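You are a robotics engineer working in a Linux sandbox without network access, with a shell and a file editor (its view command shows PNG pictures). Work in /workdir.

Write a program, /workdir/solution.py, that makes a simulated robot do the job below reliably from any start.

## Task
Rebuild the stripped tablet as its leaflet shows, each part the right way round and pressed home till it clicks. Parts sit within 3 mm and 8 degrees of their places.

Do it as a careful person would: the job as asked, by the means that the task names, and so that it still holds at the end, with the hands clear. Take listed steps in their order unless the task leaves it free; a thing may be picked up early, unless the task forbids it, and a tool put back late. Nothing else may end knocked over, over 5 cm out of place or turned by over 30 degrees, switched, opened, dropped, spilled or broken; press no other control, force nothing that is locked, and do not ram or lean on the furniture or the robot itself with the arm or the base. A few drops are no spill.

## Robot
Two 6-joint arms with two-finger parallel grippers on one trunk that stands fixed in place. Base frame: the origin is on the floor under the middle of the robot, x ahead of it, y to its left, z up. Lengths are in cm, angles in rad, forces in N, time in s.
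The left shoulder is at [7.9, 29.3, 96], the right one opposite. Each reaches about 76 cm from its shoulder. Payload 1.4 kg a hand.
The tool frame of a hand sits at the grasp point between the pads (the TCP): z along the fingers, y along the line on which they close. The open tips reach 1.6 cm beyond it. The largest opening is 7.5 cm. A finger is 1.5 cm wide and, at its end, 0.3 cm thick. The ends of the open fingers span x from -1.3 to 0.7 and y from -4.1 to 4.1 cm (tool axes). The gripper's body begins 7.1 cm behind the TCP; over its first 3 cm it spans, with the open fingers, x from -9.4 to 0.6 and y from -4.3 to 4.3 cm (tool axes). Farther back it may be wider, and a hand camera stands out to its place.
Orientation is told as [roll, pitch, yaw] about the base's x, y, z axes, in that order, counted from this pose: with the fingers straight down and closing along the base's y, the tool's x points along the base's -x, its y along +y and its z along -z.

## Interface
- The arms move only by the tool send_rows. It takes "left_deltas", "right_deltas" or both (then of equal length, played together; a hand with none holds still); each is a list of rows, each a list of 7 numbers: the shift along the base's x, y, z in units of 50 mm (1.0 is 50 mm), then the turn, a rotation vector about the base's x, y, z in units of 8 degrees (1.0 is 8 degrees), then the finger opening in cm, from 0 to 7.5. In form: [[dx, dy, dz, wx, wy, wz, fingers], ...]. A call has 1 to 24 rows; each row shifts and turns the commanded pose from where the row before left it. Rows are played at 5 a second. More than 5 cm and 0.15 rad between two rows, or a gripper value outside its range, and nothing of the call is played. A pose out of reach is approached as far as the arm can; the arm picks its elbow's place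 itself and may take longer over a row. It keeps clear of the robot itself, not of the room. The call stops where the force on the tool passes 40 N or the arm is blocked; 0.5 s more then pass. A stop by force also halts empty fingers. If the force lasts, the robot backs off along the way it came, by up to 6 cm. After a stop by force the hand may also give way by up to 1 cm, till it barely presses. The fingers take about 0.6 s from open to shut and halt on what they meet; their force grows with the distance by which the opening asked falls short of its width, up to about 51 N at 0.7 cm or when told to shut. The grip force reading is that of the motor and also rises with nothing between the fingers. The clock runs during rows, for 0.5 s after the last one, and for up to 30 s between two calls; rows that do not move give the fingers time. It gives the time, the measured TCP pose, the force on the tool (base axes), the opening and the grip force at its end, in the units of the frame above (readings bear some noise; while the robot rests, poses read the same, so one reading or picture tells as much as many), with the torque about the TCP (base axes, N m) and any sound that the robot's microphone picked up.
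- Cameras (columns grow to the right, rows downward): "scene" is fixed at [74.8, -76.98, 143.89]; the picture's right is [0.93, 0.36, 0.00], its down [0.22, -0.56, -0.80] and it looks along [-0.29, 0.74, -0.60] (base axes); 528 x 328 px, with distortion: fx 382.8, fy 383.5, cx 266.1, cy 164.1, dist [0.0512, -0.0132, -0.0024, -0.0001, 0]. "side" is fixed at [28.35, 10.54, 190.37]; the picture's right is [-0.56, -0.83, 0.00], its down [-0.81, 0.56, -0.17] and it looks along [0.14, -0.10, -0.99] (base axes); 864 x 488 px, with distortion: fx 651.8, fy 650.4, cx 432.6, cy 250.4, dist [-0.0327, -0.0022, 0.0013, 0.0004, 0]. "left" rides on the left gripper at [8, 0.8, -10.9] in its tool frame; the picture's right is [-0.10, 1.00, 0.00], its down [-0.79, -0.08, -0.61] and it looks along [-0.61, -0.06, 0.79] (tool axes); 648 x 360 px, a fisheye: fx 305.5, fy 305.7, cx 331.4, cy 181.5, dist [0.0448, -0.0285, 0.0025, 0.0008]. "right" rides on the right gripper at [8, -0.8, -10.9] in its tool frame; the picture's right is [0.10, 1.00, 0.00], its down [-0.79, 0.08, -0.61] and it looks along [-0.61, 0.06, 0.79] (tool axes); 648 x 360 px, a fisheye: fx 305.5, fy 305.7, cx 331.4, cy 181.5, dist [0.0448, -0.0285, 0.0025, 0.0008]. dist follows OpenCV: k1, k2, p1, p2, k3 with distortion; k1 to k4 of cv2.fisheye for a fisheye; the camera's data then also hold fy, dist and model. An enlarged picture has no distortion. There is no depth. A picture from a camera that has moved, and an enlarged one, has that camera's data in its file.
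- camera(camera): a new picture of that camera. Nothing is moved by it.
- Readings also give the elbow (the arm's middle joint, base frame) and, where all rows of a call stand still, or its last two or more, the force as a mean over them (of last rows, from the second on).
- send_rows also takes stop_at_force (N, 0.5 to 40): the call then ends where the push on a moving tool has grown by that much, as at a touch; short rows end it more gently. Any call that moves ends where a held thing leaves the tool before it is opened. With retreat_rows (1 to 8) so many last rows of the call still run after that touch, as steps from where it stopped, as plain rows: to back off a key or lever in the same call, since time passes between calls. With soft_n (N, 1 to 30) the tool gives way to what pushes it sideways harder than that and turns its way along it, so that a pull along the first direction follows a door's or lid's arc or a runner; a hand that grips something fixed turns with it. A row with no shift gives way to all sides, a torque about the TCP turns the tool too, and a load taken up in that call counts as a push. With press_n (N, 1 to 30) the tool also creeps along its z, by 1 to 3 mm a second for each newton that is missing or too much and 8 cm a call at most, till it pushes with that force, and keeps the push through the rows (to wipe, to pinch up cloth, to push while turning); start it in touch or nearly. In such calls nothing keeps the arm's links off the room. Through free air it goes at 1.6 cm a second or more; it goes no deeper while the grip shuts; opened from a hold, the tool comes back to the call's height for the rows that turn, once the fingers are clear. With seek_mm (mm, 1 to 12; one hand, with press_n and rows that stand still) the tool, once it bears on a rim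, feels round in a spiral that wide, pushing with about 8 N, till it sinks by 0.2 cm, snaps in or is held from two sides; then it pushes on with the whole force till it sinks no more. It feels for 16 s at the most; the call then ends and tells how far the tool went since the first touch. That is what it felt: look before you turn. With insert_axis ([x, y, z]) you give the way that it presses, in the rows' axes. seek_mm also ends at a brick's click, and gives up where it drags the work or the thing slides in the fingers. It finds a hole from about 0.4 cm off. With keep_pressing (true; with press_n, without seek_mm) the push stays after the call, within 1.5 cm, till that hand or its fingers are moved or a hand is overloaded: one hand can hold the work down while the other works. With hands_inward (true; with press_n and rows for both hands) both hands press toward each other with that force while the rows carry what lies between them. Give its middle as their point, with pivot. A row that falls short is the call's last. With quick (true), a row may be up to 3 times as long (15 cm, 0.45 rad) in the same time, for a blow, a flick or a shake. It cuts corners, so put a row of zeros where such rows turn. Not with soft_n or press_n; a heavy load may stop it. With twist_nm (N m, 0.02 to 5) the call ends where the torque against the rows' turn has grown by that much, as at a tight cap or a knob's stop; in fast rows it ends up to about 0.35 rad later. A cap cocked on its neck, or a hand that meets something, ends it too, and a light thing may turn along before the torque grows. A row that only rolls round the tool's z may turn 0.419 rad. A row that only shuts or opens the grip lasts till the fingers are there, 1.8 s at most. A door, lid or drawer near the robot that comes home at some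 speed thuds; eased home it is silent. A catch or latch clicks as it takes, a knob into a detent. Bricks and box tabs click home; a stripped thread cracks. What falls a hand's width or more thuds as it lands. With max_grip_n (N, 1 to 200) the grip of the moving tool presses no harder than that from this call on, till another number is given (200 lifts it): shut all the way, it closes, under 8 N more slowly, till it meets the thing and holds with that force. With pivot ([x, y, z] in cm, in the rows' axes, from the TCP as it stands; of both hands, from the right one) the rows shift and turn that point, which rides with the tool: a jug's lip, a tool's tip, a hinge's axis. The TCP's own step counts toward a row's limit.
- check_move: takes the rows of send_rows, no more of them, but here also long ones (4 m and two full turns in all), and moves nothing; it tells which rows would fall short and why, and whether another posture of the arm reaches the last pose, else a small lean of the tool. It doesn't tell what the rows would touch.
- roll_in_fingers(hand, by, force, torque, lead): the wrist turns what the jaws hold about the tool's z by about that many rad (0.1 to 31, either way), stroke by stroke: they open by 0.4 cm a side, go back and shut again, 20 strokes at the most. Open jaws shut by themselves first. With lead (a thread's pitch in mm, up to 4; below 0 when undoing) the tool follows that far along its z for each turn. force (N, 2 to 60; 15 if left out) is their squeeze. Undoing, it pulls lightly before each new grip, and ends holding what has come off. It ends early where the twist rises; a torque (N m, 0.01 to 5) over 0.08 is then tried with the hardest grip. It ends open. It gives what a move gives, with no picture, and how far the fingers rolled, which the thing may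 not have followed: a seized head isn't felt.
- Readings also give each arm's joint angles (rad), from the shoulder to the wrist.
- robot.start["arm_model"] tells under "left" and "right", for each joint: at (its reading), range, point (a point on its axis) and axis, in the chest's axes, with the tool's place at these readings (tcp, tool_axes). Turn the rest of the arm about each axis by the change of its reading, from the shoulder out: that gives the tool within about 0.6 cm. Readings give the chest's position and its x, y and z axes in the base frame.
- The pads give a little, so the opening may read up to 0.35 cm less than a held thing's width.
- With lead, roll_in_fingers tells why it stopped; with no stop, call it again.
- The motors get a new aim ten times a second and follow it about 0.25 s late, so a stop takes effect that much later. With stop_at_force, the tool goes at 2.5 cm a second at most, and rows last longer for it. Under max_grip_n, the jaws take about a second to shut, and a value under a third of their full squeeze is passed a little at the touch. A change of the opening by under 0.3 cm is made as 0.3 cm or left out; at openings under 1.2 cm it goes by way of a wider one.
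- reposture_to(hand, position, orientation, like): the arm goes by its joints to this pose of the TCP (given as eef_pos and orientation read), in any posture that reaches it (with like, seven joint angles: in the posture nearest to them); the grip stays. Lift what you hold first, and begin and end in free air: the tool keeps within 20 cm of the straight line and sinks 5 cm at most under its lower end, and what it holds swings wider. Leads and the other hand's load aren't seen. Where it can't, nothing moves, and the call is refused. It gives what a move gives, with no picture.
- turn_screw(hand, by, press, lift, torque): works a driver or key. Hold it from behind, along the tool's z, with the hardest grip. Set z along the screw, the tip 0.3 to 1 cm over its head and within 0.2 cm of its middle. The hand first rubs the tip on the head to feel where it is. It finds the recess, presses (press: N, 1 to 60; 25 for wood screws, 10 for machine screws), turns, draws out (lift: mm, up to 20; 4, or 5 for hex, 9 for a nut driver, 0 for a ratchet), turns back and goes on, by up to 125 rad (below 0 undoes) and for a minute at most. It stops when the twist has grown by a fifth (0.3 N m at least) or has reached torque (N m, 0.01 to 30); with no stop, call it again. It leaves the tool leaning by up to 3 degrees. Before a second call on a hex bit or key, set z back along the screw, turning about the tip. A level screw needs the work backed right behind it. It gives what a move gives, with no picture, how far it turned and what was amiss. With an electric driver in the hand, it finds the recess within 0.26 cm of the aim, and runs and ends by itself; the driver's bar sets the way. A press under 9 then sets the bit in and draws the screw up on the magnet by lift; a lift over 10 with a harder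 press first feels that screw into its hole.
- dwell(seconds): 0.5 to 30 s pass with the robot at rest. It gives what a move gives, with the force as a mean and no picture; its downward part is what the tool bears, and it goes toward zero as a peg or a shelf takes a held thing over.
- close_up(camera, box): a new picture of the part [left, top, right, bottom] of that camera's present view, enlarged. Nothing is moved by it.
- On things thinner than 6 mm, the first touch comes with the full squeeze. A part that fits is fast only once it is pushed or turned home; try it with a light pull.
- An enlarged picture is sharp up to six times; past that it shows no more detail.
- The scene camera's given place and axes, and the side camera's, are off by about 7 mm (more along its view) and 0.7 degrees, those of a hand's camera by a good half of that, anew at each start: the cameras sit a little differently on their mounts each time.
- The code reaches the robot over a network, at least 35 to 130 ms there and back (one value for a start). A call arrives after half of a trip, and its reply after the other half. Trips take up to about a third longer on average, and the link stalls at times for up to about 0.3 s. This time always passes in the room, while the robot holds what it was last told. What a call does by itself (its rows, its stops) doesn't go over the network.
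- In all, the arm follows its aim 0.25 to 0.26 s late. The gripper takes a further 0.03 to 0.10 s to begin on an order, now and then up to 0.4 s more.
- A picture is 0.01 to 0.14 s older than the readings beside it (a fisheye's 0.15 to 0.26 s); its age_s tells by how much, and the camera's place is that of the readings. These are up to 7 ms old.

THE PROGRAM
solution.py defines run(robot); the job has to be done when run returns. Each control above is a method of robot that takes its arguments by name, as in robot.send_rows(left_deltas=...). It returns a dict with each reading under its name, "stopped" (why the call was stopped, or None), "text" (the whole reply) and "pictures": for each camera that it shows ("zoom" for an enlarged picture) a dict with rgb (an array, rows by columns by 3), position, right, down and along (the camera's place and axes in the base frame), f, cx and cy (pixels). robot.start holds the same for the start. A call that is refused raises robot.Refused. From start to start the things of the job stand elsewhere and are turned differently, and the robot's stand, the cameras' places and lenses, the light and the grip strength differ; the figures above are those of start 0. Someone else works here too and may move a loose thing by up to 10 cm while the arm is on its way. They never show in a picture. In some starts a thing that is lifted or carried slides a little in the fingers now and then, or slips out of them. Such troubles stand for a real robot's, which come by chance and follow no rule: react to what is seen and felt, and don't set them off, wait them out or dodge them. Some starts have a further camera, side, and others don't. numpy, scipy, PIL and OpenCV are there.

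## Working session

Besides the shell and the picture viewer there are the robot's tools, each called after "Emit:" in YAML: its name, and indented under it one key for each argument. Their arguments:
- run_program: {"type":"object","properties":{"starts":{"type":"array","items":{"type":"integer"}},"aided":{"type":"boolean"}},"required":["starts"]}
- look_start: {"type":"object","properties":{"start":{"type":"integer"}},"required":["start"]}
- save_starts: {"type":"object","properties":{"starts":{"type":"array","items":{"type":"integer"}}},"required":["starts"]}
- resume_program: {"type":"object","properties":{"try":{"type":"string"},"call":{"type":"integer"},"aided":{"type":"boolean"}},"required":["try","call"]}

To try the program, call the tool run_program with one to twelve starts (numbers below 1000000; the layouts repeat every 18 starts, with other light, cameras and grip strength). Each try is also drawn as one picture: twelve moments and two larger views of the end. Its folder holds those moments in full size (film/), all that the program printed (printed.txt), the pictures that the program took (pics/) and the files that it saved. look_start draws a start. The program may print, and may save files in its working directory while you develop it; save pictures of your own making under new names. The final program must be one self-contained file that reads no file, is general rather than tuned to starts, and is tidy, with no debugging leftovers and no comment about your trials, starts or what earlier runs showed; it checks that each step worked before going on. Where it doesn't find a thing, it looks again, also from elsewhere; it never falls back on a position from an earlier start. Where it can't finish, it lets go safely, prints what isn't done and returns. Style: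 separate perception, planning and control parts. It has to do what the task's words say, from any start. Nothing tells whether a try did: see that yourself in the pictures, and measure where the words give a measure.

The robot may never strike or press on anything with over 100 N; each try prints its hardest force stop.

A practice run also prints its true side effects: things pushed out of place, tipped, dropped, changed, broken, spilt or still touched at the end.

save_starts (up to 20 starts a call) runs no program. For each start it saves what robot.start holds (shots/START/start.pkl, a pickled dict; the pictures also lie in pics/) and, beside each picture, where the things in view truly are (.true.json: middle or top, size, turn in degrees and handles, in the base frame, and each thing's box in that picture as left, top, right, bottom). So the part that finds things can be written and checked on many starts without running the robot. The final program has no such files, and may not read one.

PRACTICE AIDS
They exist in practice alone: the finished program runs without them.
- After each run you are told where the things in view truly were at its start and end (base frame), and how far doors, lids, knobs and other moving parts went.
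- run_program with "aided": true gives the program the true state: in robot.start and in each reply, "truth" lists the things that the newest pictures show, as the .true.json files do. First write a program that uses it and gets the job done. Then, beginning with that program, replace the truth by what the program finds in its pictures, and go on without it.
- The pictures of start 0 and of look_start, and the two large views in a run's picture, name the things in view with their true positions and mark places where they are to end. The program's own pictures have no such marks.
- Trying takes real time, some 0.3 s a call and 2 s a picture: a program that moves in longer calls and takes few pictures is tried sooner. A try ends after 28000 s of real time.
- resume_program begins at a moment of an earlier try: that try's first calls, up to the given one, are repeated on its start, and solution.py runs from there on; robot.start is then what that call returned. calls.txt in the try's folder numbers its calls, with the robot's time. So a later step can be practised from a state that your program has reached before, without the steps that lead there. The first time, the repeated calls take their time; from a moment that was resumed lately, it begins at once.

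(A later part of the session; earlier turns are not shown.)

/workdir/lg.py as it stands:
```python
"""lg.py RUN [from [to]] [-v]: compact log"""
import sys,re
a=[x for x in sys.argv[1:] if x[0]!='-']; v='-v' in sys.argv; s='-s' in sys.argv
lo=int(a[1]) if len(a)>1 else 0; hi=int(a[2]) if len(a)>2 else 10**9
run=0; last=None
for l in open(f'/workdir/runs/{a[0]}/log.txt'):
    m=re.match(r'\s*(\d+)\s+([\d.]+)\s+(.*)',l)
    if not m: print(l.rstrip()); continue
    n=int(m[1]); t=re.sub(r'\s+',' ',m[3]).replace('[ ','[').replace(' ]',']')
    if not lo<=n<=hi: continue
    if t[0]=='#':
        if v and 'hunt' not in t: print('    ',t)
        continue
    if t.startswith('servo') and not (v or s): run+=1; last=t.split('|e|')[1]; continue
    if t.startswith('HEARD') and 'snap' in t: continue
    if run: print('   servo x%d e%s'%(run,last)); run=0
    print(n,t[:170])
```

```bash
cd /workdir; python sm.py 034; for d in runs/034*; do echo $d $(grep -c "HEARD.*snap" $d/log.txt) $(grep -c "HEARD.*pop" $d/log.txt) $(grep -c "HEARD.*thud" $d/log.txt); done
```

```text
034_start46 surv@6 118s; mainboar@63 85s f24; sockboar@131 57s f12; largcan@175 72s f18; smalcan@231 93s f12; heatsink@317 94s l6 f24; ribb@406 38s; mode@440 110s L2 f18; selfcame@532 59s L2; rearcame@579 61s; moto@627 54s; headsock@673 66s; ante@724 63s; ante@777 65s; spea@832 59s f30; spea@881 62s f18; batt@932 69s f18; batt@990 139s L2 f18; cove@1098 265s L4 f24 [fingers missed cover*2,cover is other way round]
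034_start48 surv@6 150s; clea@62 46s; mainboar@95 106s L2 f18; sockboar@177 109s l4; largcan@273 64s f24 [J*2]; smalcan@330 69s f12; heatsink@390 128s L2 l4 f24; ribb@490 94s L2; mode@571 114s L2 f24; selfcame@663 54s; rearcame@715 58s; moto@771 65s; headsock@824 73s; ante@891 36s; ante@924 57s; spea@972 50s f12; spea@1017 64s f12; batt@1075 56s f18; batt@1123 186s l4 P4 f12 [POP]; cove@1270 81s f24
034_start57 surv@6 145s; clea@58 55s; clea@101 98s [J*2,shell or a tray has moved*2]; mainboar@168 137s L2 f24 [J,hand can't be steered to its]; sockboar@292 53s f12; largcan@335 72s f24; smalcan@398 64s f12; heatsink@455 62s f18; ribb@507 58s; mode@559 74s f24; selfcame@619 55s; rearcame@667 59s; moto@720 42s; headsock@758 105s L3 [hand has met something]; ante@842 112s L2; ante@932 64s; spea@986 64s f24; spea@1040 73s f18; batt@1100 152s L2 f12 [fingers missed battery]; batt@1233 144s L3 f12 [battery has moved,held thing left tool,battery is not in fingers]; cove@1353 114s f18 [shell or a tray has moved]
034_start66 surv@6 150s; clea@63 58s; mainboar@112 94s f18; sockboar@197 96s; largcan@278 65s l3 f18 [J]; smalcan@341 63s f12; heatsink@394 115s L2 f18; ribb@476 96s L2; mode@551 112s L2 f30; selfcame@636 64s L2; rearcame@690 101s L2; moto@789 82s l3 f18; headsock@862 61s; ante@914 79s; ante@985 68s; spea@1045 58s f24; spea@1097 61s f24; batt@1148 54s f12; batt@1196 113s f18; cove@1276 97s f24
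034_start67 surv@6 150s; clea@61 51s; clea@97 78s [shell or a tray has moved]; mainboar@158 123s L2 f24 [J*2]; sockboar@256 62s f12; largcan@305 85s l3 f24; smalcan@381 68s f12; heatsink@442 65s f18; ribb@497 53s; mode@542 116s L2 f30 [slid*3]; selfcame@632 57s; rearcame@687 34s; moto@721 60s; headsock@774 116s L2 l4; ante@879 51s; ante@921 82s l3; spea@1000 57s f24; spea@1050 67s f24; batt@1107 90s L2 f18; batt@1193 101s L2 f12 [battery has moved]; cove@1266 193s L3 f30 [cover is not where it was,shell or a tray has moved]
034_start68 surv@6 155s; mainboar@64 80s f18; sockboar@129 108s L3 f12 [out of reach]; largcan@215 60s f24; smalcan@269 57s f18; heatsink@323 70s f24; ribb@386 96s L2; mode@463 112s L2 l4 f18; selfcame@551 53s [slid,POP]; rearcame@602 57s; moto@651 65s; headsock@709 62s; ante@757 55s; ante@804 50s; spea@848 55s f18; spea@897 92s L2 f24 [held thing left tool,speaker is not in fingers]; batt@975 67s f12; batt@1033 63s f12; cove@1087 93s L2 f24 [cover has moved]
034_start69 surv@6 113s; clea@56 64s; clea@111 36s [hand has met something,shell or a tray has moved]; mainboar@144 68s f30; sockboar@199 105s L2 f12 [slid,J]; largcan@286 102s L2 f24 [held thing left tool,large can is not in fingers,arm was blocked ]; smalcan@380 57s f12; heatsink@435 63s f18; ribb@493 101s L2; mode@579 112s L2 l4 f12 [J]; selfcame@680 57s; rearcame@737 35s; moto@772 104s L2; headsock@865 53s; ante@914 61s; ante@973 107s L2 [held thing left tool,antenna is not in fingers]; spea@1070 46s f18; spea@1111 58s f24; batt@1161 51s f18; batt@1208 568s [battery is out of reach*29]
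034_start70 surv@6 142s; clea@66 34s; mainboar@98 65s f18; sockboar@154 62s f12; largcan@204 60s f18; smalcan@252 52s f12; heatsink@304 77s f24; ribb@380 41s; mode@417 81s f18; selfcame@483 59s L2; rearcame@533 56s; moto@581 55s f12; headsock@630 40s; ante@664 37s; ante@703 61s; spea@760 91s L2 f18 [held thing left tool,speaker is not in fingers]; spea@836 61s f30; batt@887 55s f12; batt@935 114s L2 f18; cove@1021 80s f24
034_start72 surv@6 134s; clea@61 75s [shell or a tray has moved]; mainboar@112 111s L2 f18; sockboar@195 108s L3; largcan@283 56s f30; smalcan@331 60s f12; heatsink@390 106s L2 f18 [force on tool passed its lim]; ribb@473 116s L2; mode@574 117s L2 f18; selfcame@671 54s; rearcame@724 35s; moto@758 60s; headsock@811 44s; ante@848 58s; ante@898 60s; spea@951 55s f18; spea@999 62s f18; batt@1053 63s f12; batt@1106 164s L2 f12; cove@1221 149s L2 f24 [shell or a tray has moved]
034_start74 surv@6 133s; clea@58 69s L2 [J*2]; clea@115 189s L2 [battery is not where it was,J*2,shell or a tray has moved]; mainboar@237 115s L2 f18 [J]; sockboar@336 68s f12; largcan@392 60s f18; smalcan@448 50s f12; heatsink@492 78s f18 [J*2]; ribb@567 76s L2; mode@641 76s f24; selfcame@704 37s; rearcame@739 50s; moto@784 55s; headsock@834 99s L2; ante@919 122s L2; ante@1025 117s L2 l4; spea@1123 74s f24; spea@1187 98s L2 f24; batt@1267 74s f18; batt@1328 74s f18; cove@1387 189s f24 [cover is not where it was,shell or a tray has moved]
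034_start80 surv@6 139s; clea@58 46s; mainboar@95 64s f18; sockboar@144 55s f12; largcan@187 80s f18; smalcan@256 67s l3; heatsink@316 65s f24; ribb@369 59s; mode@419 129s L3 f18 [fingers missed modem]; selfcame@522 63s; rearcame@574 61s; moto@624 66s; headsock@686 88s l3; ante@764 65s l3; ante@819 45s; spea@857 62s f30; spea@907 60s f18; batt@956 68s f12; batt@1004 144s L2 f18; cove@1111 105s L2 f30 [cover has moved]
034_start81 surv@6 139s; clea@58 41s; clea@89 47s; mainboar@125 59s f24; sockboar@172 56s f12; largcan@218 59s f12; smalcan@267 107s L2 f12; heatsink@358 65s f24; ribb@409 51s; mode@451 74s f12; selfcame@513 52s; rearcame@559 53s; moto@605 53s; headsock@651 97s L2; ante@734 88s L3 [antenna can't be taken as pl]; ante@806 104s L2; spea@889 65s f18; spea@943 66s f24; batt@998 63s f18; batt@1051 56s f18; cove@1096 86s f24
runs/034_start46 18 0 0
runs/034_start48 19 1 0
runs/034_start57 18 0 0
runs/034_start66 18 0 0
runs/034_start67 18 0 0
runs/034_start68 19 1 0
runs/034_start69 16 0 0
runs/034_start70 18 0 0
runs/034_start72 18 0 0
runs/034_start74 18 0 0
runs/034_start80 18 0 0
runs/034_start81 18 0 0
```

```bash
cd /workdir; python lg.py 034_start69 56 146 | cut -c1-220 | head -60; echo ......; python lg.py 034_start69 1161 1260 | cut -c1-220 | head -70
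```

```text
56 found battery 0.83 [64.221 -6.63 75.424] yaw 144 tilt 0
56 CHECKPOINT 56 surveyed pics 27 real 309s cpu 51s
56 == clear battery [49.653 5.706 74.696]
56 route left cost 0.2 + 0.0 pitch 10 at [-0. -0.4 0.24] w 5.6 open 6.6 7.5 [-17. -2.62 -0.35 0. 0. 0.] tilt 0.00
   servo x7 e 0.3
87 closed w 5.54 tips at [-0.003 -0.432 0.044]
   servo x3 e 0.5
107 landed [0.052 -0.128 -0.002 0.001 0.003 0.001] gap -0.02 drop 0.00
111 lies [0.056 -0.15 0. 0. 0. 0.002]
111 == clear battery [64.221 -6.63 75.424]
111 shell at [0. 0. 0. 0. 0. 0.]
111 slide shell left spot [0. -3. 0.02] shift [-2.62 -0.013 0.] pitch 0
   servo x2 e 0.6
120 SETBACK the hand has met something
120 shell at [0. 0. 0. 0. 0. 0.]
120 slide shell left spot [0. -3. 0.02] shift [-2.62 -0.013 0.] pitch 0
   servo x4 e 1.1
137 went [-3.46 0.298 -0.16] hand turned [0.008 0.033 0.005] lag [0.019 0.022 0.049 0.043 -0.001 0.008]
138 went [-3.432 0.278 -0.149] hand turned [0.007 0.029 0.005] lag [0.022 0.02 0.039 0.023 -0.001 0.005]
139 went [-3.369 0.252 -0.131] hand turned [0.008 0.025 0.003] lag [0.023 0.021 0.027 0.009 -0.003 0.004]
144 SETBACK the shell or a tray has moved
144 shell at [-0.332 -2.966 0. 0. 0. 0.003]
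144 CHECKPOINT 144 == fit main board pics 50 real 456s cpu 58s
144 route left cost 2.6 + 0.2 pitch 28 at [-1.959 0. -0.12] w 4.0 open 5.0 6.0 final tilt 0.00
......
1161 DONE speaker [0.008 0.003 0. 0. 0. -0.] TRUE tablet speaker [45.5, 9.3, 74.9] yaw -90.0 tilt 0 z [74.6, 75.3]
1161 CHECKPOINT 1161 == fit battery pics 353 real 2046s cpu 146s
1161 route left cost 0.0 + 0.7 pitch 10 at [-0. -0.4 0.24] w 5.6 open 6.1 7.5 final tilt 0.00
   servo x4 e 0.4
1176 closed w 5.54 tips at [-0.001 -0.351 0.303]
   servo x3 e 1.0
1191 landed [-0.01 -0.02 0.05 0. -0.003 0.002] gap 0.04 drop 0.00
1195 lies [-0.009 0.004 0. 0. 0. 0.002]
   servo x1 e 1.1
1203 pushed 12 lag 4.5 tip [-0.244 -0.407 0.454]
1204 pushed 18 lag 6.2 tip [-0.231 -0.346 0.374]
1208 DONE battery [0.014 0.039 0. 0. 0. 0.002] 
1208 CHECKPOINT 1208 == fit battery pics 367 real 2122s cpu 151s
1208 haul 3.3 against 5.7 [-6. 0. 0.]
1208 slide battery right spot [1.5 2.9 0.64] shift [-6. 0. 0.] pitch 20
   servo x2 e 0.2
1222 went [-7.01 -0.693 -0.724] hand turned [-0.02 0.044 -0.011] lag [0.015 0.004 0.044 0.053 -0.027 0.029]
1223 went [-6.969 -0.652 -0.685] hand turned [-0.019 0.035 -0.01] lag [0.016 0.002 0.032 0.028 -0.03 0.02]
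1224 went [-6.937 -0.64 -0.657] hand turned [-0.019 0.032 -0.01] lag [0.017 0. 0.017 0.007 -0.034 0.011]
1230 dragged to [58.32 -8.242 75.354] yaw 128 tilt 8
1230 SETBACK the battery is out of reach
1236 found battery 0.83 [58.264 -8.248 75.444] yaw 129 tilt 7
1236 SETBACK the battery is out of reach
1242 found battery 0.81 [58.303 -8.247 75.399] yaw 128 tilt 8
1242 SETBACK the battery is out of reach
1248 found battery 0.88 [58.291 -8.233 75.401] yaw 128 tilt 8
1248 SETBACK the battery is out of reach
1254 found battery 0.82 [58.348 -8.216 75.34] yaw 128 tilt 8
1254 SETBACK the battery is out of reach
1260 found battery 0.85 [58.311 -8.245 75.378] yaw 128 tilt 8
1260 SETBACK the battery is out of reach
```

```bash
cd /workdir; cat src/35_planner.py
```

```text
def leaning(yaw, pitch, spin=0.0):
    """The hand's axes with the fingers leaning by `pitch` towards the direction `yaw`."""
    return turn((0, 0, yaw)) @ turn((0, -pitch, 0)) @ DOWN @ turn((0, 0, spin))


def self_clearance(tool):
    """How far the hand's camera and the wrist stay from the robot's shoulders and platform."""
    x, y, z = apply(tool, CAMERA)
    return min(np.hypot(x - 6, abs(y) - 30) - 13, max(x - 20.5, z - 92), apply(tool, WRIST)[0] - 23)


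Grip = namedtuple("Grip", "cost hand width")    # the hand's pose in the part's frame
Hold = namedtuple("Hold", "cost arm grip pose opening")     # a grip on a part at a pose
Poke = namedtuple("Poke", "cost arm hand tip")  # closed fingers; `tip` is their lowest point in the hand

CAMERA, WRIST = (8.0, 0, -10.9), (-4.4, 0, -16.6)       # in the tool's frame
FINGER_THICKNESS = 0.35
BULK = np.array([(x, side * y, z) for side in (-1, 1) for x, y, z in (
    (0.3, 4.3, -8.7), (-9.9, 4.3, -8.7), (-9.9, 1.4, -8.7), (2, 6.5, -12), (-6, 6.5, -12),
    (11.3, 2.5, -10.2), (11.3, 0.5, -10.2))])
BLADE = np.array([(x, 0, -depth) for depth in (0, 0.4, 1.0, 2.5)
                  for x in np.linspace(0, -FINGER_END - 1.02 * depth, 4)])


def fingertips(hand, opening):
    """Points along the ends of both fingers."""
    return apply(hand, np.vstack([BLADE[:4] + (0, side * (opening / 2 + 0.2), 0) for side in (-1, 1)]))


def grips(kind):
    """Every way of taking a part from above, the handiest first."""
    handling = HANDLING[kind]
    size = handling.size or MODELS[kind].size[:2]
    found = []
    for quarter, degrees in itertools.product(range(4), (0, 10, 20, 28, 34, 38, -10, -20, -30)):
        length, width = size[quarter % 2], size[1 - quarter % 2]
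        if width > OPEN - 1:
            continue
        pitch, yaw = np.radians(degrees), quarter * np.pi / 2
        back = np.interp(degrees, (-30, -20, 0, 10, 20, 35), (0.9, 0.85, 0.5, 0.4, 0.25, 0.08))
        height = handling.tips + FINGER_END * max(0, -np.sin(pitch))
        for offset in (length / 2 - 1) * np.array((0, -0.5, 0.5, -1, 1) if length > 3.4 else (0,)):
            cost = np.interp(degrees, (-30, -10, 0, 10, 20, 28, 38), (4.0, 1.0, 0.1, 0, 0.4, 1.5, 6.0))
            cost += 0.35 * abs(offset) + 0.5 * (width > length + 1) + 3 * (1 - quarter % 2 == handling.cramped)
            hand = pose(turn((0, 0, yaw)) @ (offset - back, 0, height), leaning(yaw, pitch))
            found.append(Grip(cost, hand, width))
    return sorted(found, key=lambda grip: grip.cost)


class Planner:
    """Chooses hands, grips and resting places by what they cost in reach and room."""

    HANDOVER = 4.0      # the cost of laying a part down on the way

    def __init__(self, scene, arms):
        self.scene, self.arms = scene, arms
        self.berth = None       # where the shell is to lie while it is worked on
        self.snags = []         # arms and hand poses with which the present step has gone wrong

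    def stretch(self, point):
        """How far a point is from the nearer shoulder, as seen from above."""
        return min(np.linalg.norm(point[:2] - arm.chain.points[0, :2]) for arm in self.arms)

    def choose_berth(self):
        """Have the shell drawn nearer if its far seats are at the end of the arms' reach."""
        excess = self.stretch(apply(self.scene.mat, (0, 6, 0))) - 52
        self.berth = self.scene.mat @ flat(0, -min(excess, 9.0) if excess > 2 else 0)

    def on_berth(self, model, T):
        """Whether a model at a pose lies in the shell's way to its berth."""
        corners = apply(inv(self.berth) @ T, model.corners)[:, :2]
        return ((corners.min(0) < (12.8, 8)) & (corners.max(0) > (-12.8, -9))).all()

    def stance(self, arm, hand, anchor, skip=(), care=1.2):
        """What it costs an arm to hold its hand at a pose; None if it can't.
        `care` weighs the sway of an arm that is nearly stretched."""
        if arm.chain.inverse(hand @ inv(HAND))[1] < -3:
            return None
        tool = arm.belief.tool(hand, anchor, 1)
        q, room = arm.chain.inverse(tool)
        if room < 0.55 or arm.chain.inverse(lifted(tool, 5))[1] < 0.3 or self_clearance(tool) < 0:
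            return None
        bulk = apply(hand, BULK)
        if (bulk[:, 2] - self.scene.ground(bulk, skip)).min() < 0.35:
            return None
        snags = sum(other is arm and apart(T, hand) < 2.5 and angle_between(T, hand) < 0.3 for other, T in self.snags)
        return (care * max(0, 2.5 - room) + 4 * max(0, 1.5 - room) + 2 * max(0, abs(q[4] - np.pi / 2) - 0.6)
                + 0.15 * abs(q[5]) + 1.5 * snags)

    def finger_room(self, thing, hand, width, floor):
        """How far each finger can stand off a part before it meets something that rises above its floor."""
        offsets = np.arange(0.06, 1.7, 0.12)
        points = np.array([BLADE + (0, side * (width / 2 + offset), 0) for offset in offsets for side in (-1, 1)])
        points = apply(hand, points.reshape(-1, 3))
        ground = self.scene.ground(points, [thing])
        depth = np.where(ground > floor + 0.03, ground - points[:, 2], 0).reshape(len(offsets), -1).max(1)
        return np.r_[offsets[depth > 0.1], 1.8][0] - 0.06 - FINGER_THICKNESS

    def hold(self, arm, thing, grip, T, anchor, picking):
        """The hold of a grip on a thing at the pose T; None if the arm can't get there."""
        cost = self.stance(arm, T @ grip.hand, anchor, [thing], 1.2 if picking else 2.4)
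        if cost is None:
            return None
        floor = T[2, 3] if tilt_of(T) < 0.6 else apply(T, thing.model.skin)[:, 2].min()
        room = self.finger_room(thing, T @ grip.hand, grip.width, floor + 0.1 * (picking and not thing.firm))
        gap = np.clip(room - 0.2, 0.3, 1.0) if picking else np.clip(room - 0.1, 0.25, 0.5)
        cost += 2 * max(0, (0.9 if picking else 0.6) - room) + 25 * max(0, (0.35 if picking else 0.2) - room)
        return Hold(cost, arm, grip, T, min(OPEN, grip.width + 2 * gap))

    def holds(self, thing, T, anchor, picking, options=None):
        options = options or itertools.product(self.arms, grips(thing.kind))
        return [h for h in (self.hold(arm, thing, grip, T, anchor, picking) for arm, grip in options) if h]

    def landing(self, thing, start, goal, anchor):
        """The best hold with which a grip ends at the goal. A part that is out of
        level reach is put down on its near edge and let fall flat."""
        options = []
        for roll in (0, 0.05, 0.1, 0.15, 0.2, 0.25, 0.3, 0.36):
            drop = start.grip.width * np.sin(roll)
            for side in (-1, 1) if roll else (1,):
                across = unit(start.grip.hand[:3, 1] * (1, 1, 0)) * side
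                edge = pose(-across * start.grip.width / 2)
                T = goal @ edge @ pose(rot=turn(np.cross(across, (0, 0, roll)))) @ inv(edge)
                end = self.hold(start.arm, thing, start.grip, T, anchor, False)
                if end:
                    options.append(end._replace(cost=end.cost + 6 * drop + 12 * roll))
            if options and (not roll or len(options) > 2) or thing.kind != "main board":
                break
        return min(options, key=lambda h: h.cost, default=None)

    def resting_places(self, thing, off_shell, margin=0.7):
        """Level, free places to lay a thing down for a while, with their anchors."""
        shell, model, places = self.scene.bases["shell"], thing.model, []
        if thing.kind == "cover":
            for name, yaw in itertools.product(TRAYS, np.radians(np.arange(0, 360, 30))):
                tray = self.scene.bases[name]
                T = tray.pose @ flat(0, 0, 0, yaw)
                places.append((levelled(T, self.scene.under(model, T, [thing]).max() - 0.7), tray.anchor))
            return places
        near = [(x, y) for x in range(-24, 25, 4) for y in (-12.5, 12.5)]
        near += [(x, y) for x in (-21, -17, 17, 21) for y in (-8, -4, 0, 4)]
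        near += [] if off_shell else [(x, -1.2) for x in (-4, 0, 4)]
        anywhere = list(itertools.product(range(-39, 40, 3), range(-15, 22, 3)))
        pending = apart(shell.pose, self.berth) > 2.5 and not any(t.fixed for t in self.scene.things)
        for spots, on_mat in ((near, off_shell), (anywhere, True)):
            for (x, y), yaw in itertools.product(spots, np.radians(np.arange(0, 360, 45))):
                T = (self.berth if pending and off_shell else shell.pose) @ flat(x, y, 0, yaw)
                heights = self.scene.under(model, T, [thing], margin)
                if np.ptp(heights) > 0.05 or heights.min() < MAT_TOP - 0.05:
                    continue
                if not on_mat or heights.max() <= MAT_TOP and not (pending and self.on_berth(model, T)):
                    places.append((levelled(T, heights.max()), self.scene.nearest_anchor(T)))
            if len(places) > 10:
                break
        return places

    def route(self, thing, goal, starts, aside=False):
        """The next leg of a thing's way to the goal as (one of the holds to start with, hold at
        its end, the end's anchor, whether that is the goal); None if no hand can take it."""
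        shell = self.scene.bases["shell"].anchor
        starts = sorted((s._replace(cost=s.cost + s.grip.cost) for s in starts), key=lambda h: h.cost)
        best, bound = None, np.inf
        for start in () if aside else starts:
            end = self.landing(thing, start, goal, shell) if start.cost < bound else None
            if end and start.cost + end.cost < bound:
                best, bound = (start, end, shell, True), start.cost + end.cost
        if not starts or bound < starts[0].cost + self.HANDOVER:
            return best
        lasts = [self.landing(thing, Hold(0, arm, grip, None, None), goal, shell)
                 for arm, grip in itertools.product(self.arms, grips(thing.kind))]
        lasts = sorted((h._replace(cost=h.cost + h.grip.cost) for h in lasts if h), key=lambda h: h.cost)
        for T, anchor in self.resting_places(thing, aside or thing.kind == "battery"):
            if not thing.holder and apart(T, thing.pose) < 3 and abs(wrap(yaw_of(T) - yaw_of(thing.pose))) < 0.4:
                continue
            onward = self.cheapest(thing, lasts, T, anchor, True, 20)
            rest = onward[0] if onward else 25 + 4 * abs(wrap(yaw_of(T) - yaw_of(goal))) + 0.2 * T[0, 3]
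            rest += self.HANDOVER + 0.03 * apart(T, goal)
            first = self.cheapest(thing, starts, T, anchor, False, bound - rest)
            if first:
                best, bound = (*first[1:], anchor, False), first[0] + rest
        return best

    def cheapest(self, thing, holds, T, anchor, picking, bound):
        """Of holds sorted by cost, the one whose grip also does best at T, as (cost, it, its hold at T)."""
        best = None
        for hold in holds:
            if hold.cost >= bound:
                break
            other = self.hold(hold.arm, thing, hold.grip, T, anchor, picking)
            if other and hold.cost + other.cost < bound:
                bound = hold.cost + other.cost
                best = bound, hold, other
        return best

    def rescues(self, thing):
        """Every hold on a toppled part that closes along one of its level edges."""
        T, model, holds = thing.pose, thing.model, []
        if thing.kind == "motor":
            T = T @ flat(0, 0, 0, np.arctan2(T[2, 1], T[2, 0]))
        floor = apply(T, model.skin)[:, 2].min()
        for k, side, degrees, arm in itertools.product((0, 1), (-1, 1), (-26, -13, 0, 13, 26, 33, 38), self.arms):
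            across, along = side * T[:3, k], T[:3, 1 - k]
            if abs(across[2]) > 0.55 or model.size[k] > OPEN - 1:
                continue
            down = unit(np.cross(across, np.cross(across, (0, 0, 1))))
            R = np.c_[np.cross(across, down), across, down] @ turn((0, -np.radians(degrees), 0))
            tip = np.average(BLADE[:4], 0, np.exp(-BLADE[:4] @ R[2] / 0.1))
            for offset in (0, -1, 1)[:3 if model.size[1 - k] > 2.5 else 1]:
                spot = apply(T, model.middle) + along * offset * min(3.5, 0.8 * model.size[1 - k] / 2 - 0.4)
                spot[2] = max(spot[2] - 0.35, floor + 0.5 * abs(across[2]) * model.size[k])
                grip = Grip(4 * abs(across[2]) + (degrees / 45) ** 2, inv(thing.pose) @ pose(spot - R @ tip, R), model.size[k])
                holds.append(self.hold(arm, thing, grip, thing.pose, thing.anchor, True))
        return [hold._replace(cost=hold.cost + hold.grip.cost) for hold in holds if hold]

    def releases(self, thing, start, turning):
        """The leans at which a held part, if let go, falls the right way up or at least onto its
        side, or else stays as it lay, as (cost, lean, the hand's height over the ground)."""
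        model, part = thing.model, inv(start.grip.hand)
        across = np.argmax(np.abs(start.grip.hand[:2, 1]))
        tipping = np.arctan2(model.size[2], model.size[1 - across])     # on its side, it stands a lean of this much
        for pitch in np.radians(np.arange(-84, 85, 4)):
            R = pose(rot=leaning(0, pitch))
            lowest = apply(R @ part, model.skin)[:, 2].min()
            height = max(-lowest, 0.1 - apply(R, BLADE)[:, 2].min(), 1.2 - apply(R, BULK)[:, 2].min())
            tilt, fall = tilt_of(R @ part), height + lowest
            if not turning:
                yield 8 * abs(tilt - tilt_of(thing.pose)) + 8 * fall, pitch, height
            elif tilt < np.pi / 2 - tipping - 0.25:
                yield 1.5 * tilt + 2 * fall + 0.1 * height, pitch, height
            elif abs(tilt - np.pi / 2) < tipping - 0.1 and tilt_of(thing.pose) > 2.2:
                yield 7 + 8 * fall, pitch, height

    def righting(self, thing, turning):
        """How to turn a toppled part back, or without turning to lay it where that is easier, as (hold
        on it, the hand's pose to let it go at, anchor); None if there is no way."""
        plans = sorted(((start.cost + cost, start, pitch, height) for start in self.rescues(thing)
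                        for cost, pitch, height in self.releases(thing, start, turning)), key=lambda plan: plan[0])
        places = [(T, anchor) for T, anchor in self.resting_places(thing, True, 2.0)]
        places = list({tuple(T[:2, 3].round()): (T, anchor) for T, anchor in places}.values())
        best, bound = None, np.inf
        for cost, start, pitch, height in plans[:80]:
            for (T, anchor), yaw in itertools.product(places, np.radians(np.arange(0, 360, 30))):
                stretch = np.linalg.norm(T[:2, 3] - start.arm.chain.points[0, :2])
                total = cost + 0.03 * apart(T, thing.pose) + 0.15 * max(0, abs(stretch - 40) - 7)
                hands = [pose(T[:3, 3] + (0, 0, height), leaning(yaw, pitch))]
                hands += [] if turning else [pose(T[:3, 3] + (0, 0, 0.1), leaning(yaw, np.radians(38)))]
                for hand in hands:
                    stance = self.stance(start.arm, hand, anchor, [thing]) if total < bound - 0.3 else None
                    total += np.inf if stance is None else stance
                if total < bound:
                    best, bound = (start, hands[0], anchor), total
        return best

    def poke(self, thing, point, force, prefer=None, shift=(0, 0, 0)):
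        """The best way to put closed fingers on a point of a thing, push down and then
        move by a shift; None if there is none."""
        options = []
        for arm, degrees, swing, spin in itertools.product(
                self.arms, (0, 10, 20, 28, 34, 40, 46, 52, 58, 62), (0, -0.4, 0.4), np.radians(np.arange(-90, 91, 30))):
            outward = point - arm.chain.points[0]
            R = leaning(np.arctan2(outward[1], outward[0]) + swing, np.radians(degrees), spin)
            ends = np.array([(x, y, 0) for x in (0, -FINGER_END) for y in (-0.33, 0.33)])
            tip = np.average(ends, 0, np.exp(-ends @ R[2] / 0.05))
            hand = pose(point - R @ tip, R)
            cost = (degrees / 20) ** 2 + abs(swing) + 0.4 * abs(spin) + 0.04 * np.hypot(*outward[:2])
            options.append(Poke(cost + 1.5 * (arm is not prefer), arm, hand, tip))
        best = None
        for option in sorted(options, key=lambda o: o.cost):
            if best and option.cost >= best.cost:
                break
            cost = self.stance(option.arm, option.hand, thing.anchor)
            if cost is None or any(shift) and self.stance(option.arm, pose(shift) @ option.hand, thing.anchor) is None:
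                continue
            chain = option.arm.chain
            q = chain.inverse(option.arm.belief.tool(option.hand, thing.anchor, 1))[0]
            aim = chain.forward(q - force * chain.lever(q, point)[2] / STIFFNESS)
            blade = apply(option.hand, np.vstack([BLADE + (0, y, 0) for y in (-0.5, 0.5)]))
            cost += option.cost + 10 * max(0, (self.scene.ground(blade, [thing]) - blade[:, 2]).max() + 0.05)
            cost += max(0, -self_clearance(aim)) + 5 * max(0, -chain.inverse(aim)[1])
            if best is None or cost < best.cost:
                best = option._replace(cost=cost)
        return best

    def haul(self, thing):
        """The slide over free ground after which a thing is easiest to take, as (cost, shift)."""
        model, options = thing.model, [(np.inf, None)]
        floor = self.scene.under(model, thing.pose, [thing]).max()
        for angle in np.radians(np.arange(0, 360, 20)):
            for distance in np.arange(1.5, 16, 1.5):
                shift = distance * np.array([np.cos(angle), np.sin(angle), 0])
                T = pose(shift) @ thing.pose
                heights = self.scene.under(model, T, [thing], 0.2 * min(distance - 1.5, 2))
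                if heights.max() > floor + 0.05 or heights.min() < min(floor, MAT_TOP) - 0.05 and shift[0] > -1 or T[0, 3] < self.berth[0, 3] - 4:
                    break
                T = levelled(T, np.percentile(heights, 72))
                starts = self.holds(thing, T, thing.anchor, True) if distance > 2 else []
                cost = min((h.cost + h.grip.cost for h in starts), default=0.5 * self.stretch(T[:3, 3]) - 10)
                fall = max(0, apply(thing.pose, model.skin)[:, 2].min() - T[2, 3])
                options.append((cost + 0.25 * distance + (2 if model.radius > 4 else 15) * fall, shift))
        return min(options, key=lambda option: option[0])

    def post(self, eye):
        """A hand pose beside the shell from which it sees in under a cover that the other hand holds."""
        shell, side, options = self.scene.bases["shell"], np.sign(eye.chain.points[0, 1]), []
        for swing, degrees, distance in itertools.product((0.55, 0.3, 0, -0.3), (26, 18, 32), (36, 42)):
            R = leaning(yaw_of(shell.pose) + (swing if side > 0 else np.pi - swing), np.radians(degrees))
            hand = pose(apply(shell.pose, (-4 * side, 0, 0)) - R @ (eye.mount[:3, 3] + distance * SIGHT_LINE), R)
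            cost = self.stance(eye, hand, shell.anchor)
            if cost is not None:
                options.append((cost - 2 * abs(swing) + abs(degrees - 26) / 8 + distance / 6, hand))
        if not options:
            raise Setback("nowhere to look from")
        return min(options, key=lambda option: option[0])[1]

    def vantage(self, point, anchor, distance, arms=None, normal=(0, 0, 0)):
        """An arm and a hand pose from which a point shows in the middle of the close view,
        and a face with the given normal shows broadly."""
        best = None
        for arm, degrees, yaw, extra in itertools.product(
                arms or self.arms, (0, -12, 12, 24, 33), np.radians(np.arange(-120, 121, 20)), (0, 6, 12, 18, 26, 36)):
            R = leaning(yaw, np.radians(degrees))
            cost = (degrees / 14) ** 2 + extra / 5 - 14 * abs(R @ SIGHT_LINE @ normal)
            cost += 0.02 * np.linalg.norm(point[:2] - arm.chain.points[0, :2]) + 0.5 * arm.parked
            if best and cost >= best[0]:
                continue
            hand = pose(point - R @ (arm.mount[:3, 3] + (distance + extra) * SIGHT_LINE), R)
            stance = self.stance(arm, hand, anchor)
            if stance is not None and (best is None or cost + stance < best[0]):
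                best = cost + stance, arm, hand
        return best and best[1:]
```

View /workdir/runs/034_start69/film.png

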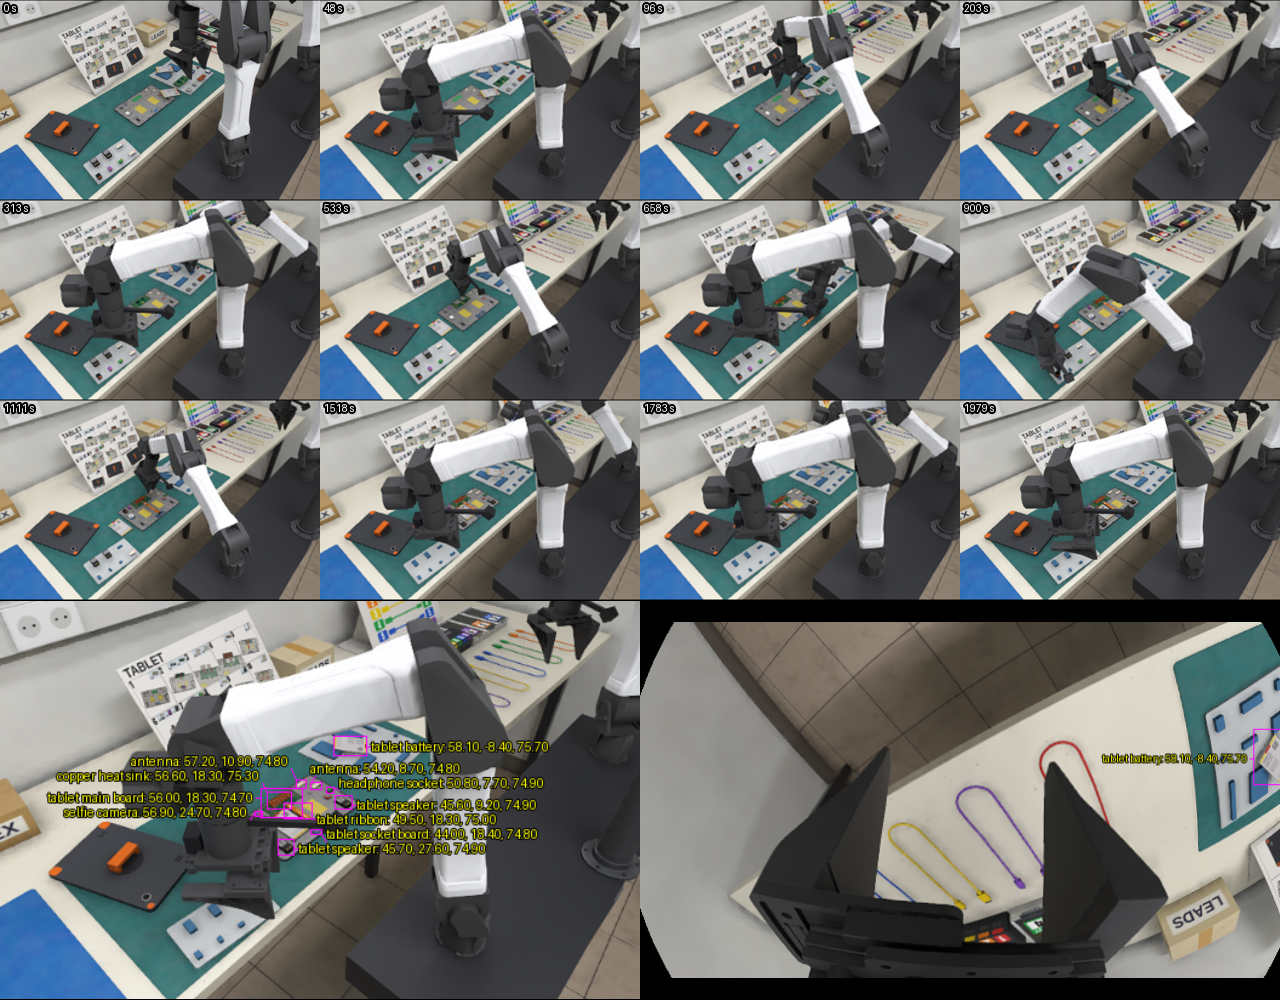

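```bash
cd /workdir; cat t52.py | head -30; cat src/25_scene.py
```

```text
import dev,core,time,re,sys,glob,multiprocessing as mp
from dev import *
from show import loadtr
class S: pass
SPY[0]=S(); cv2.setNumThreads(1)
P=np.array([59.5,-19.5,75.4])
def one(c):
    run,k=c
    cks=sorted(int(f.split('/')[-1][:-4]) for f in glob.glob(run+'/ck/*.pkl'))
    J,n,N0=U(open(f'{run}/ck/{cks[0] if k<80 else cks[-1]}.pkl','rb')).load(); p,d,fits=loadtr(run,k); sg=[f for f in fits if f[0]=='sight' and f[3]>.55]
    uv=p.project(apply(inv(p.told),P))
    if not p.shows(uv,20) or not any(f[0].startswith('hunt') for f in fits): return
    th=[t for t in J.scene.things if t.kind=='battery' and not t.fixed][-1]; th.lost=True
    cam=p.told
    if d['side']:
        arm=next(a for a in J.arms if a.side==d['side'])
        cam=J.scene.bases[sg[-1][1][0][0]].pose@inv(sg[-1][1][0][1]) if sg else arm.belief.hand(d['q'],J.scene.nearest_anchor(pose(P)))@arm.mount
    t0=time.time(); f=J.scene.hunt(p,cam,th,P,10.,bool(d['side'])); dt=time.time()-t0
    return '%s:%d %s d %.0f %.0fs '%(run[-2:],k,d['side'],np.linalg.norm(cam[:3,3]-P),dt)+' '.join('%.2f/%.0f/%.0f@%s'%(q,np.degrees(tilt_of(T)),np.degrees(yaw_of(T)),T[:3,3].round(1)) for q,T in f[:2])
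C=[(r,int(f[-8:-4])) for r in ('runs/032_start48','runs/032_start66') for f in sorted(glob.glob(r+'/tr/*.pkl'))]
C=[c for c in C if c[1]<70 or c[1]>320]
for r in mp.Pool(2).map(one,C,4):
    if r: print(r)


def spread(model):
    """The search's pixels per cm and step of yaw that suit a model's size."""
    density = np.clip(12 / np.sqrt(model.radius), 2.0, 12.0)
    return density, 2.2 / (model.radius * density)


def misfit(model, A, B):
    """How far a model's corners lie from each other at two poses, along B's x or y at the most."""
    return np.abs(apply(inv(B) @ A, model.corners) - model.corners)[:, :2].max()


def alike(kind, T, reference):
    """Of the poses in which a part looks as at T, the one that is turned least from a reference."""
    period = SYMMETRY.get(kind, 2 * np.pi)
    return T @ flat(0, 0, 0, period * np.round(yaw_of(inv(T) @ reference) / period))


def telling(picture, kind):
    """What a part is fitted to. The heat sink's fins would match one another, so only its outline counts."""
    return picture.stencil(COPPER) if kind == "heat sink" else picture


def attitudes(kind):
    """The ways, other than level and upright, in which a part may come to lie, as turns about its middle."""
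    model, turns = MODELS[kind], [(0, np.pi, 0)]
    for angle in np.arange(0, SYMMETRY.get(kind, 2 * np.pi) - 0.001, np.pi / 2):
        axis = np.array([np.cos(angle), np.sin(angle), 0])
        narrow = np.abs(axis[1::-1]) @ model.size[:2] < 3.7
        turns += [axis * np.radians(degrees) for degrees in ((45, 90, 140) if narrow else (12,))]
    return [pose(rot=turn(spin)) @ pose(-model.middle) for spin in turns]


class Thing:
    """A model at a pose in an anchor's frame; while a hand holds it, in that hand's frame."""

    def __init__(self, kind, anchor, local=np.eye(4), firm=True):
        self.kind, self.model = kind, MODELS[kind]
        self.anchor, self.local, self.holder = anchor, local, None
        self.grasped = None     # its pose in the hand when it was taken, or after it last slid
        self.width = None       # the fingers' opening when it was taken
        self.firm = firm        # it lies level at a known height
        self.fixed = False      # it has clicked home
        self.lost = False       # it has to be looked for, starting where it was
        self.doubts = 0         # how many pictures running have shown it the other way round
        self.shifts = 0         # how often it has been moved to make it easier to take

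    @property
    def pose(self):
        return (self.holder.hand(self.anchor) if self.holder else self.anchor.pose) @ self.local

    @property
    def riding(self):
        """Whether it lies firmly on the shell or the tray that carries its anchor."""
        return self.firm and not self.holder and self.local[2, 3] > -0.1

    @property
    def toppled(self):
        return tilt_of(self.pose) > 0.6

    @property
    def top(self):
        return apply(self.pose, self.model.skin)[:, 2].max()

    def rest(self, anchor, T, firm):
        self.anchor, self.local, self.holder = anchor, inv(anchor.pose) @ T, None
        self.firm, self.lost = firm, False


class Scene:
    """Everything found so far, kept up to date from the hands' pictures."""

    def __init__(self):
        self.things, self.bases = [], {}
        self.mat = None         # the shell's pose as it was found

    def add(self, *arguments):
        self.things.append(Thing(*arguments))
        return self.things[-1]

    def add_base(self, name, T):
        """The shell, or a tray with the parts that belong on its pedestals."""
        self.bases[name] = self.add(name, Anchor(T))
        if name == "shell":
            self.mat = T
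        for kind, x, y in TRAYS.get(name, []):
            if kind != "battery":
                self.add(kind, self.bases[name].anchor, flat(x, y, PEDESTAL))

    def move_anchor(self, anchor, T, doubt):
        """The shell or a tray has been moved with what rides on it; what lies beside it stays."""
        T = levelled(T, anchor.pose[2, 3])
        for thing in self.things:
            if thing.anchor is anchor and not thing.riding and not thing.holder:
                thing.local = inv(T) @ thing.pose
        anchor.pose = T
        anchor.jolt(doubt)

    def first(self, kind):
        return next(thing for thing in self.things if thing.kind == kind)

    def nearest_anchor(self, T):
        def distance(base):
            return np.linalg.norm(np.maximum(np.abs((inv(base.pose) @ T)[:2, 3]) - base.model.size[:2] / 2, 0))
        return min(self.bases.values(), key=distance).anchor

    def lying(self, skip=()):
        return [t for t in self.things if not t.holder and not t.lost and t not in skip]

    def off_mat(self, points, margin=0):
        return (np.abs(apply(inv(self.mat), points)[:, :2] - MAT_MIDDLE) - margin > MAT_HALF).any(1)

    def ground(self, points, skip=(), overhead=True):
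        """The height of whatever is topmost at each point, with or without what juts out overhead."""
        heights = MAT_TOP - MAT_THICKNESS * self.off_mat(points)
        for thing in self.lying(skip):
            T = thing.pose
            if np.linalg.norm(points[:, :2] - T[:2, 3], axis=1).min() < thing.model.radius + 0.5:
                local = apply(inv(T), points)
                tops = points[:, 2] + thing.model.height(local) - local[:, 2]
                heights = np.maximum(heights, tops * (overhead | (local[:, 2] > -0.25) | (thing.model.level < 0)))
        return heights

    def under(self, model, T, skip=(), margin=0.0):
        """The ground's heights over a model's footprint, widened by a margin."""
        x, y = (np.linspace(-half, half, int(half / 0.2) + 3) for half in model.size[:2] / 2 + margin)
        return self.ground(apply(T, np.stack(np.broadcast_arrays(x[:, None], y, 0), -1).reshape(-1, 3)), skip)

    def ceiling(self, points, margin):
        """The top of the tallest thing that comes within a margin of each point, as seen from above."""
        heights = np.full(len(points), MAT_TOP)
        for thing in self.lying():
            frame = inv(levelled(thing.pose))
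            outline, local = apply(frame @ thing.pose, thing.model.skin)[:, :2], apply(frame, points)[:, :2]
            near = ((local > outline.min(0) - margin) & (local < outline.max(0) + margin)).all(1)
            heights[near] = np.maximum(heights[near], thing.top)
        return heights

    def clearance(self, thing, T):
        """How high over the ground a thing would be at a pose. What only touches its flanks doesn't count."""
        points = apply(T, thing.model.skin)
        inward = (apply(T, thing.model.middle) - points) * (1, 1, 0)
        drawn = points + inward * np.minimum(1, 0.2 / (np.linalg.norm(inward, axis=1, keepdims=True) + 1e-9))
        return (points[:, 2] - self.ground(drawn, [thing], False)).min()

    def unrest(self, thing, T):
        """How far a thing's middle would sink if it tipped a little from a pose."""
        middle = pose(apply(T, thing.model.middle))
        tips = [middle @ pose(rot=turn(angle * np.array([np.cos(way), np.sin(way), 0]))) @ inv(middle) @ T
                for angle in (0.25, 0.6) for way in yaw_of(T) + np.arange(4) * np.pi / 2]
        return max(0, max(self.clearance(thing, U) for U in tips) - self.clearance(thing, T))

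    def settle(self, thing, T, camera, span):
        """A pose moved along a camera's line of sight, by up to `span` in height, till the thing touches the ground."""
        rises = np.arange(-span, span, 0.1)
        gaps = np.array([self.clearance(thing, at_height(T, camera, T[2, 3] + rise)) for rise in rises])
        best = np.argmin(np.maximum(np.abs(gaps), 0.05) + 0.03 * np.abs(rises))
        return at_height(T, camera, T[2, 3] + rises[best] - np.clip(gaps[best], -0.1, 0.1))

    def balanced(self, thing, T):
        """Whether the ground bears a level thing on all sides of its middle."""
        reach = 0.12 * thing.model.size[:2]
        under = self.ground(apply(T, np.c_[rounded(0, 0, *2 * reach), np.zeros(4)]), [thing])
        return under.min() > T[2, 3] - 0.04

    # -- looking

    def bodies(self, arm, camera, skip):
        """The known things but those to skip, in the camera's frame."""
        return [(t.model, inv(arm.mount) @ t.local if t.holder is arm else inv(camera) @ t.pose)
                for t in self.things if not t.lost and t not in skip]

    def sight(self, arm, picture, anchor, skip, reach):
        """Where a picture shows the hand to be, as (pose, covariance), by the things that ride
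        on an anchor. They are searched for within `reach` if need be. None if they don't show."""
        members = [t for t in self.lying(skip) if t.anchor is anchor and t.riding]
        if not members:
            return None
        believed, doubt = arm.hand(anchor), arm.belief.doubt(arm.q, anchor)
        camera, pivot = believed @ arm.mount, flat(*believed[:3, 3])
        group = [(t.model, inv(pivot) @ t.pose) for t in members]
        held = [t for t in self.things if t.holder is arm]
        context = [(t.model, inv(arm.mount) @ t.local) for t in held]
        riders = [(m, inv(pivot) @ camera @ T) for m, T in self.bodies(arm, camera, members + held)]

        def match(guess, sigma, slack, start=None):
            return fit(picture, group, guess, sigma, context, slack, start, riders)

        def guesses():
            yield inv(camera) @ pivot
            yaws = yaw_of(anchor.pose) + np.linspace(-0.32, 0.32, 9)
            for rise in (0, 1.2, -1.2, 2.4, -2.4)[:(reach > 0) * (5 if doubt[2] > 0.4 else 1)]:
                centre = anchor.pose[:3, 3] + (0, 0, rise)
                for _, T in search(picture, camera, [(t.model, t.local) for t in members], centre, reach, yaws, 3, count=2):
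                    yield inv(camera) @ T @ inv(anchor.pose) @ pivot

        best = match(inv(camera) @ pivot, 2 * doubt, 0.1 if doubt[:3].max() < 0.15 else 0.5)
        if best.score < 0.8 and doubt[:3].max() < 0.15:
            best = max(best, match(inv(camera) @ pivot, 2 * doubt, 0.5), key=lambda r: r.score)
        if best.score < 0.75 and (best.count > 200 * best.score or doubt[0] > 0.8):
            loose = np.maximum(3 * doubt, (2, 2, 0.3, 0.015, 0.015, 0.1))
            for guess in guesses():
                result = match(guess, loose, 0.3, match(guess, loose, 1.4).pose)
                if result.score > max(0.55, best.score + 0.08) and result.count > max(250, best.count):
                    best = result
                if best.score > 0.62:
                    break
        TRACE("sight", arm, picture, [(m, best.pose @ P) for m, P in group], context + [(m, best.pose @ P) for m, P in riders], best)  # DEV
        if best.score < 0.55 or best.count < 100 or best.score * best.count < 95:
            return None
        return pivot @ inv(best.pose) @ inv(arm.mount), 4 * best.covariance + np.diag(np.repeat([0.005, 0.0005], 3) ** 2)

    def measure(self, arm, picture, thing, expected, sigma, slack):
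        """Fit a thing that is expected at a pose in its anchor's frame, or in the hand that
        holds it. The result's pose is in that same frame."""
        camera = arm.camera(thing.anchor)
        frame = inv(arm.mount) if thing.holder is arm else inv(camera) @ thing.anchor.pose
        context = self.bodies(arm, camera, [thing])
        pivot = expected if thing.holder else levelled(expected)
        result = fit(telling(picture, thing.kind), [(thing.model, inv(pivot) @ expected)], frame @ pivot, sigma, context, slack)
        T = result.pose @ inv(pivot) @ expected
        TRACE("measure " + thing.kind, arm, picture, [(thing.model, T)], context, result)  # DEV
        quality = result.score * min(1.0, result.count / 25, 4 * likeness(picture, thing.model, T))
        return result._replace(pose=alike(thing.kind, inv(frame) @ T, expected), score=quality)

    def track(self, arm, picture, thing, grounded):
        """Fit a lying thing near where it was. `grounded` tells that the picture also shows where
        the ground is. Returns the fit's quality, its pose in the anchor's frame and whether it is firm."""
        def attempt(local, firm, height, tilt, reaches=((0.35, 0.1), (1.2, 0.3))):
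            best = None
            for slack, spin in reaches:
                result = self.measure(arm, picture, thing, local, (slack, slack, height, tilt, tilt, spin), slack)
                best = result if best is None or result.score > best.score else best
                if best.score > 0.7:
                    break
            return best.score, levelled(best.pose, local[2, 3]) if firm else best.pose, firm

        if grounded and thing.firm:
            return attempt(thing.local, True, 0.03, 0.006)
        score, local, _ = attempt(thing.local, False, 0.3, 0.06)
        if not grounded or thing.kind == "cover":
            return score, local, thing.firm
        frame, camera = thing.anchor.pose, arm.camera(thing.anchor)
        resting = inv(frame) @ self.settle(thing, frame @ local, camera, 0.8)
        options = [(0, (score, local, False)), (0.06, attempt(resting, False, 0.05, 0.06, [(0.2, 0.1)]))]
        if tilt_of(local) < 0.3:
            T = self.settle(thing, frame @ levelled(local), camera, 0.8)
            if self.balanced(thing, T):
                options.append((0.1, attempt(inv(frame) @ T, True, 0.03, 0.006, [(0.3, 0.1)])))
        return max(options, key=lambda option: option[0] + option[1][0])[1]

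    def hunt(self, picture, camera, thing, centre, reach, toppled=True):
        """Where a lost thing may be within reach of a place, the likeliest first, as (quality, pose).
        If it doesn't show level, it is looked for leaning and in the ways in which it may have toppled."""
        model, period = thing.model, SYMMETRY.get(thing.kind, 2 * np.pi)
        density, stride = spread(model)
        known = outlines(picture, [(t.model, inv(camera) @ t.pose) for t in self.lying()])
        shapes = telling(picture, thing.kind)

        def roughs(attitude, period, count):
            yaws = np.linspace(0, period, int(period / stride) + 1, endpoint=False)
            middle = np.r_[centre[:2], MAT_TOP + 0.8]
            return [(score, T @ attitude) for score, T in
                    search(picture, camera, [(model, attitude)], middle, reach, yaws, density, count, False, known)]

        def judge(rough, tilt, flips):
            guess = inv(camera) @ self.settle(thing, rough, camera, 1.6)
            about = pose(apply(guess, model.middle), camera[:3, :3].T)
            fits = [(fit(shapes, [(model, P)], about, (1, 1, 0.2, tilt, tilt, 0.2), slack=2 / density), P)
                    for P in (inv(about) @ guess @ flat(0, 0, 0, flip) for flip in flips)]
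            result, P = max(fits, key=lambda item: item[0].evidence)
            seen = result.pose @ P
            uv = picture.project(apply(seen, model.points[~model.lower])).astype(int)
            shown = picture.shows(uv)
            novelty = 1 - known[tuple(uv[shown].T[::-1])].sum() / len(uv)
            T = camera @ seen
            quality = result.score ** (1 + (facing(model, seen)[0] is not model)) * likeness(picture, model, seen) ** 0.3
            quality *= 1 - min(0.5, 2 * clutter(picture, model, seen))
            quality *= np.prod(np.minimum(1, (result.count / 40, 0.55 + novelty, 1.5 * shown.mean())))
            TRACE("hunt %s q=%.2f" % (thing.kind, quality), None, picture, [(model, seen)], [], result) if quality > 0.2 else 0  # DEV
            if any(apart(t.pose, T) < max(1.2, 0.6 * model.radius) and t.kind == thing.kind for t in self.lying()) or self.off_mat(T[None, :3, 3], 7):
                quality = 0.0
            weight = result.evidence ** 0.3 * (1 + 0.1 * (T[:3, 2] @ thing.pose[:3, 2] > 0.85))
            if toppled and quality > 0.4:
                weight *= 1 - min(0.25, self.unrest(thing, self.settle(thing, T, camera, 0.5)))
            return quality, weight, alike(thing.kind, T, thing.pose)

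        flips = (0, np.pi)[:1 + (period > 4)]
        found = [judge(T, 0.07, flips) for _, T in roughs(pose(-model.middle), period, 8)]
        if thing.kind != "cover" and all(quality < 0.8 for quality, _, _ in found):
            others = [item for attitude in attitudes(thing.kind) if toppled or tilt_of(attitude) < 0.6
                      for item in roughs(attitude, 2 * np.pi, 3)]
            found += [judge(T, 0.2, flips) for _, T in sorted(others, key=lambda item: -item[0])[:16 if toppled else 6]]
        found.sort(key=lambda item: -item[0] * item[1])
        return [(quality, T) for quality, _, T in found if quality > 0.4]
```

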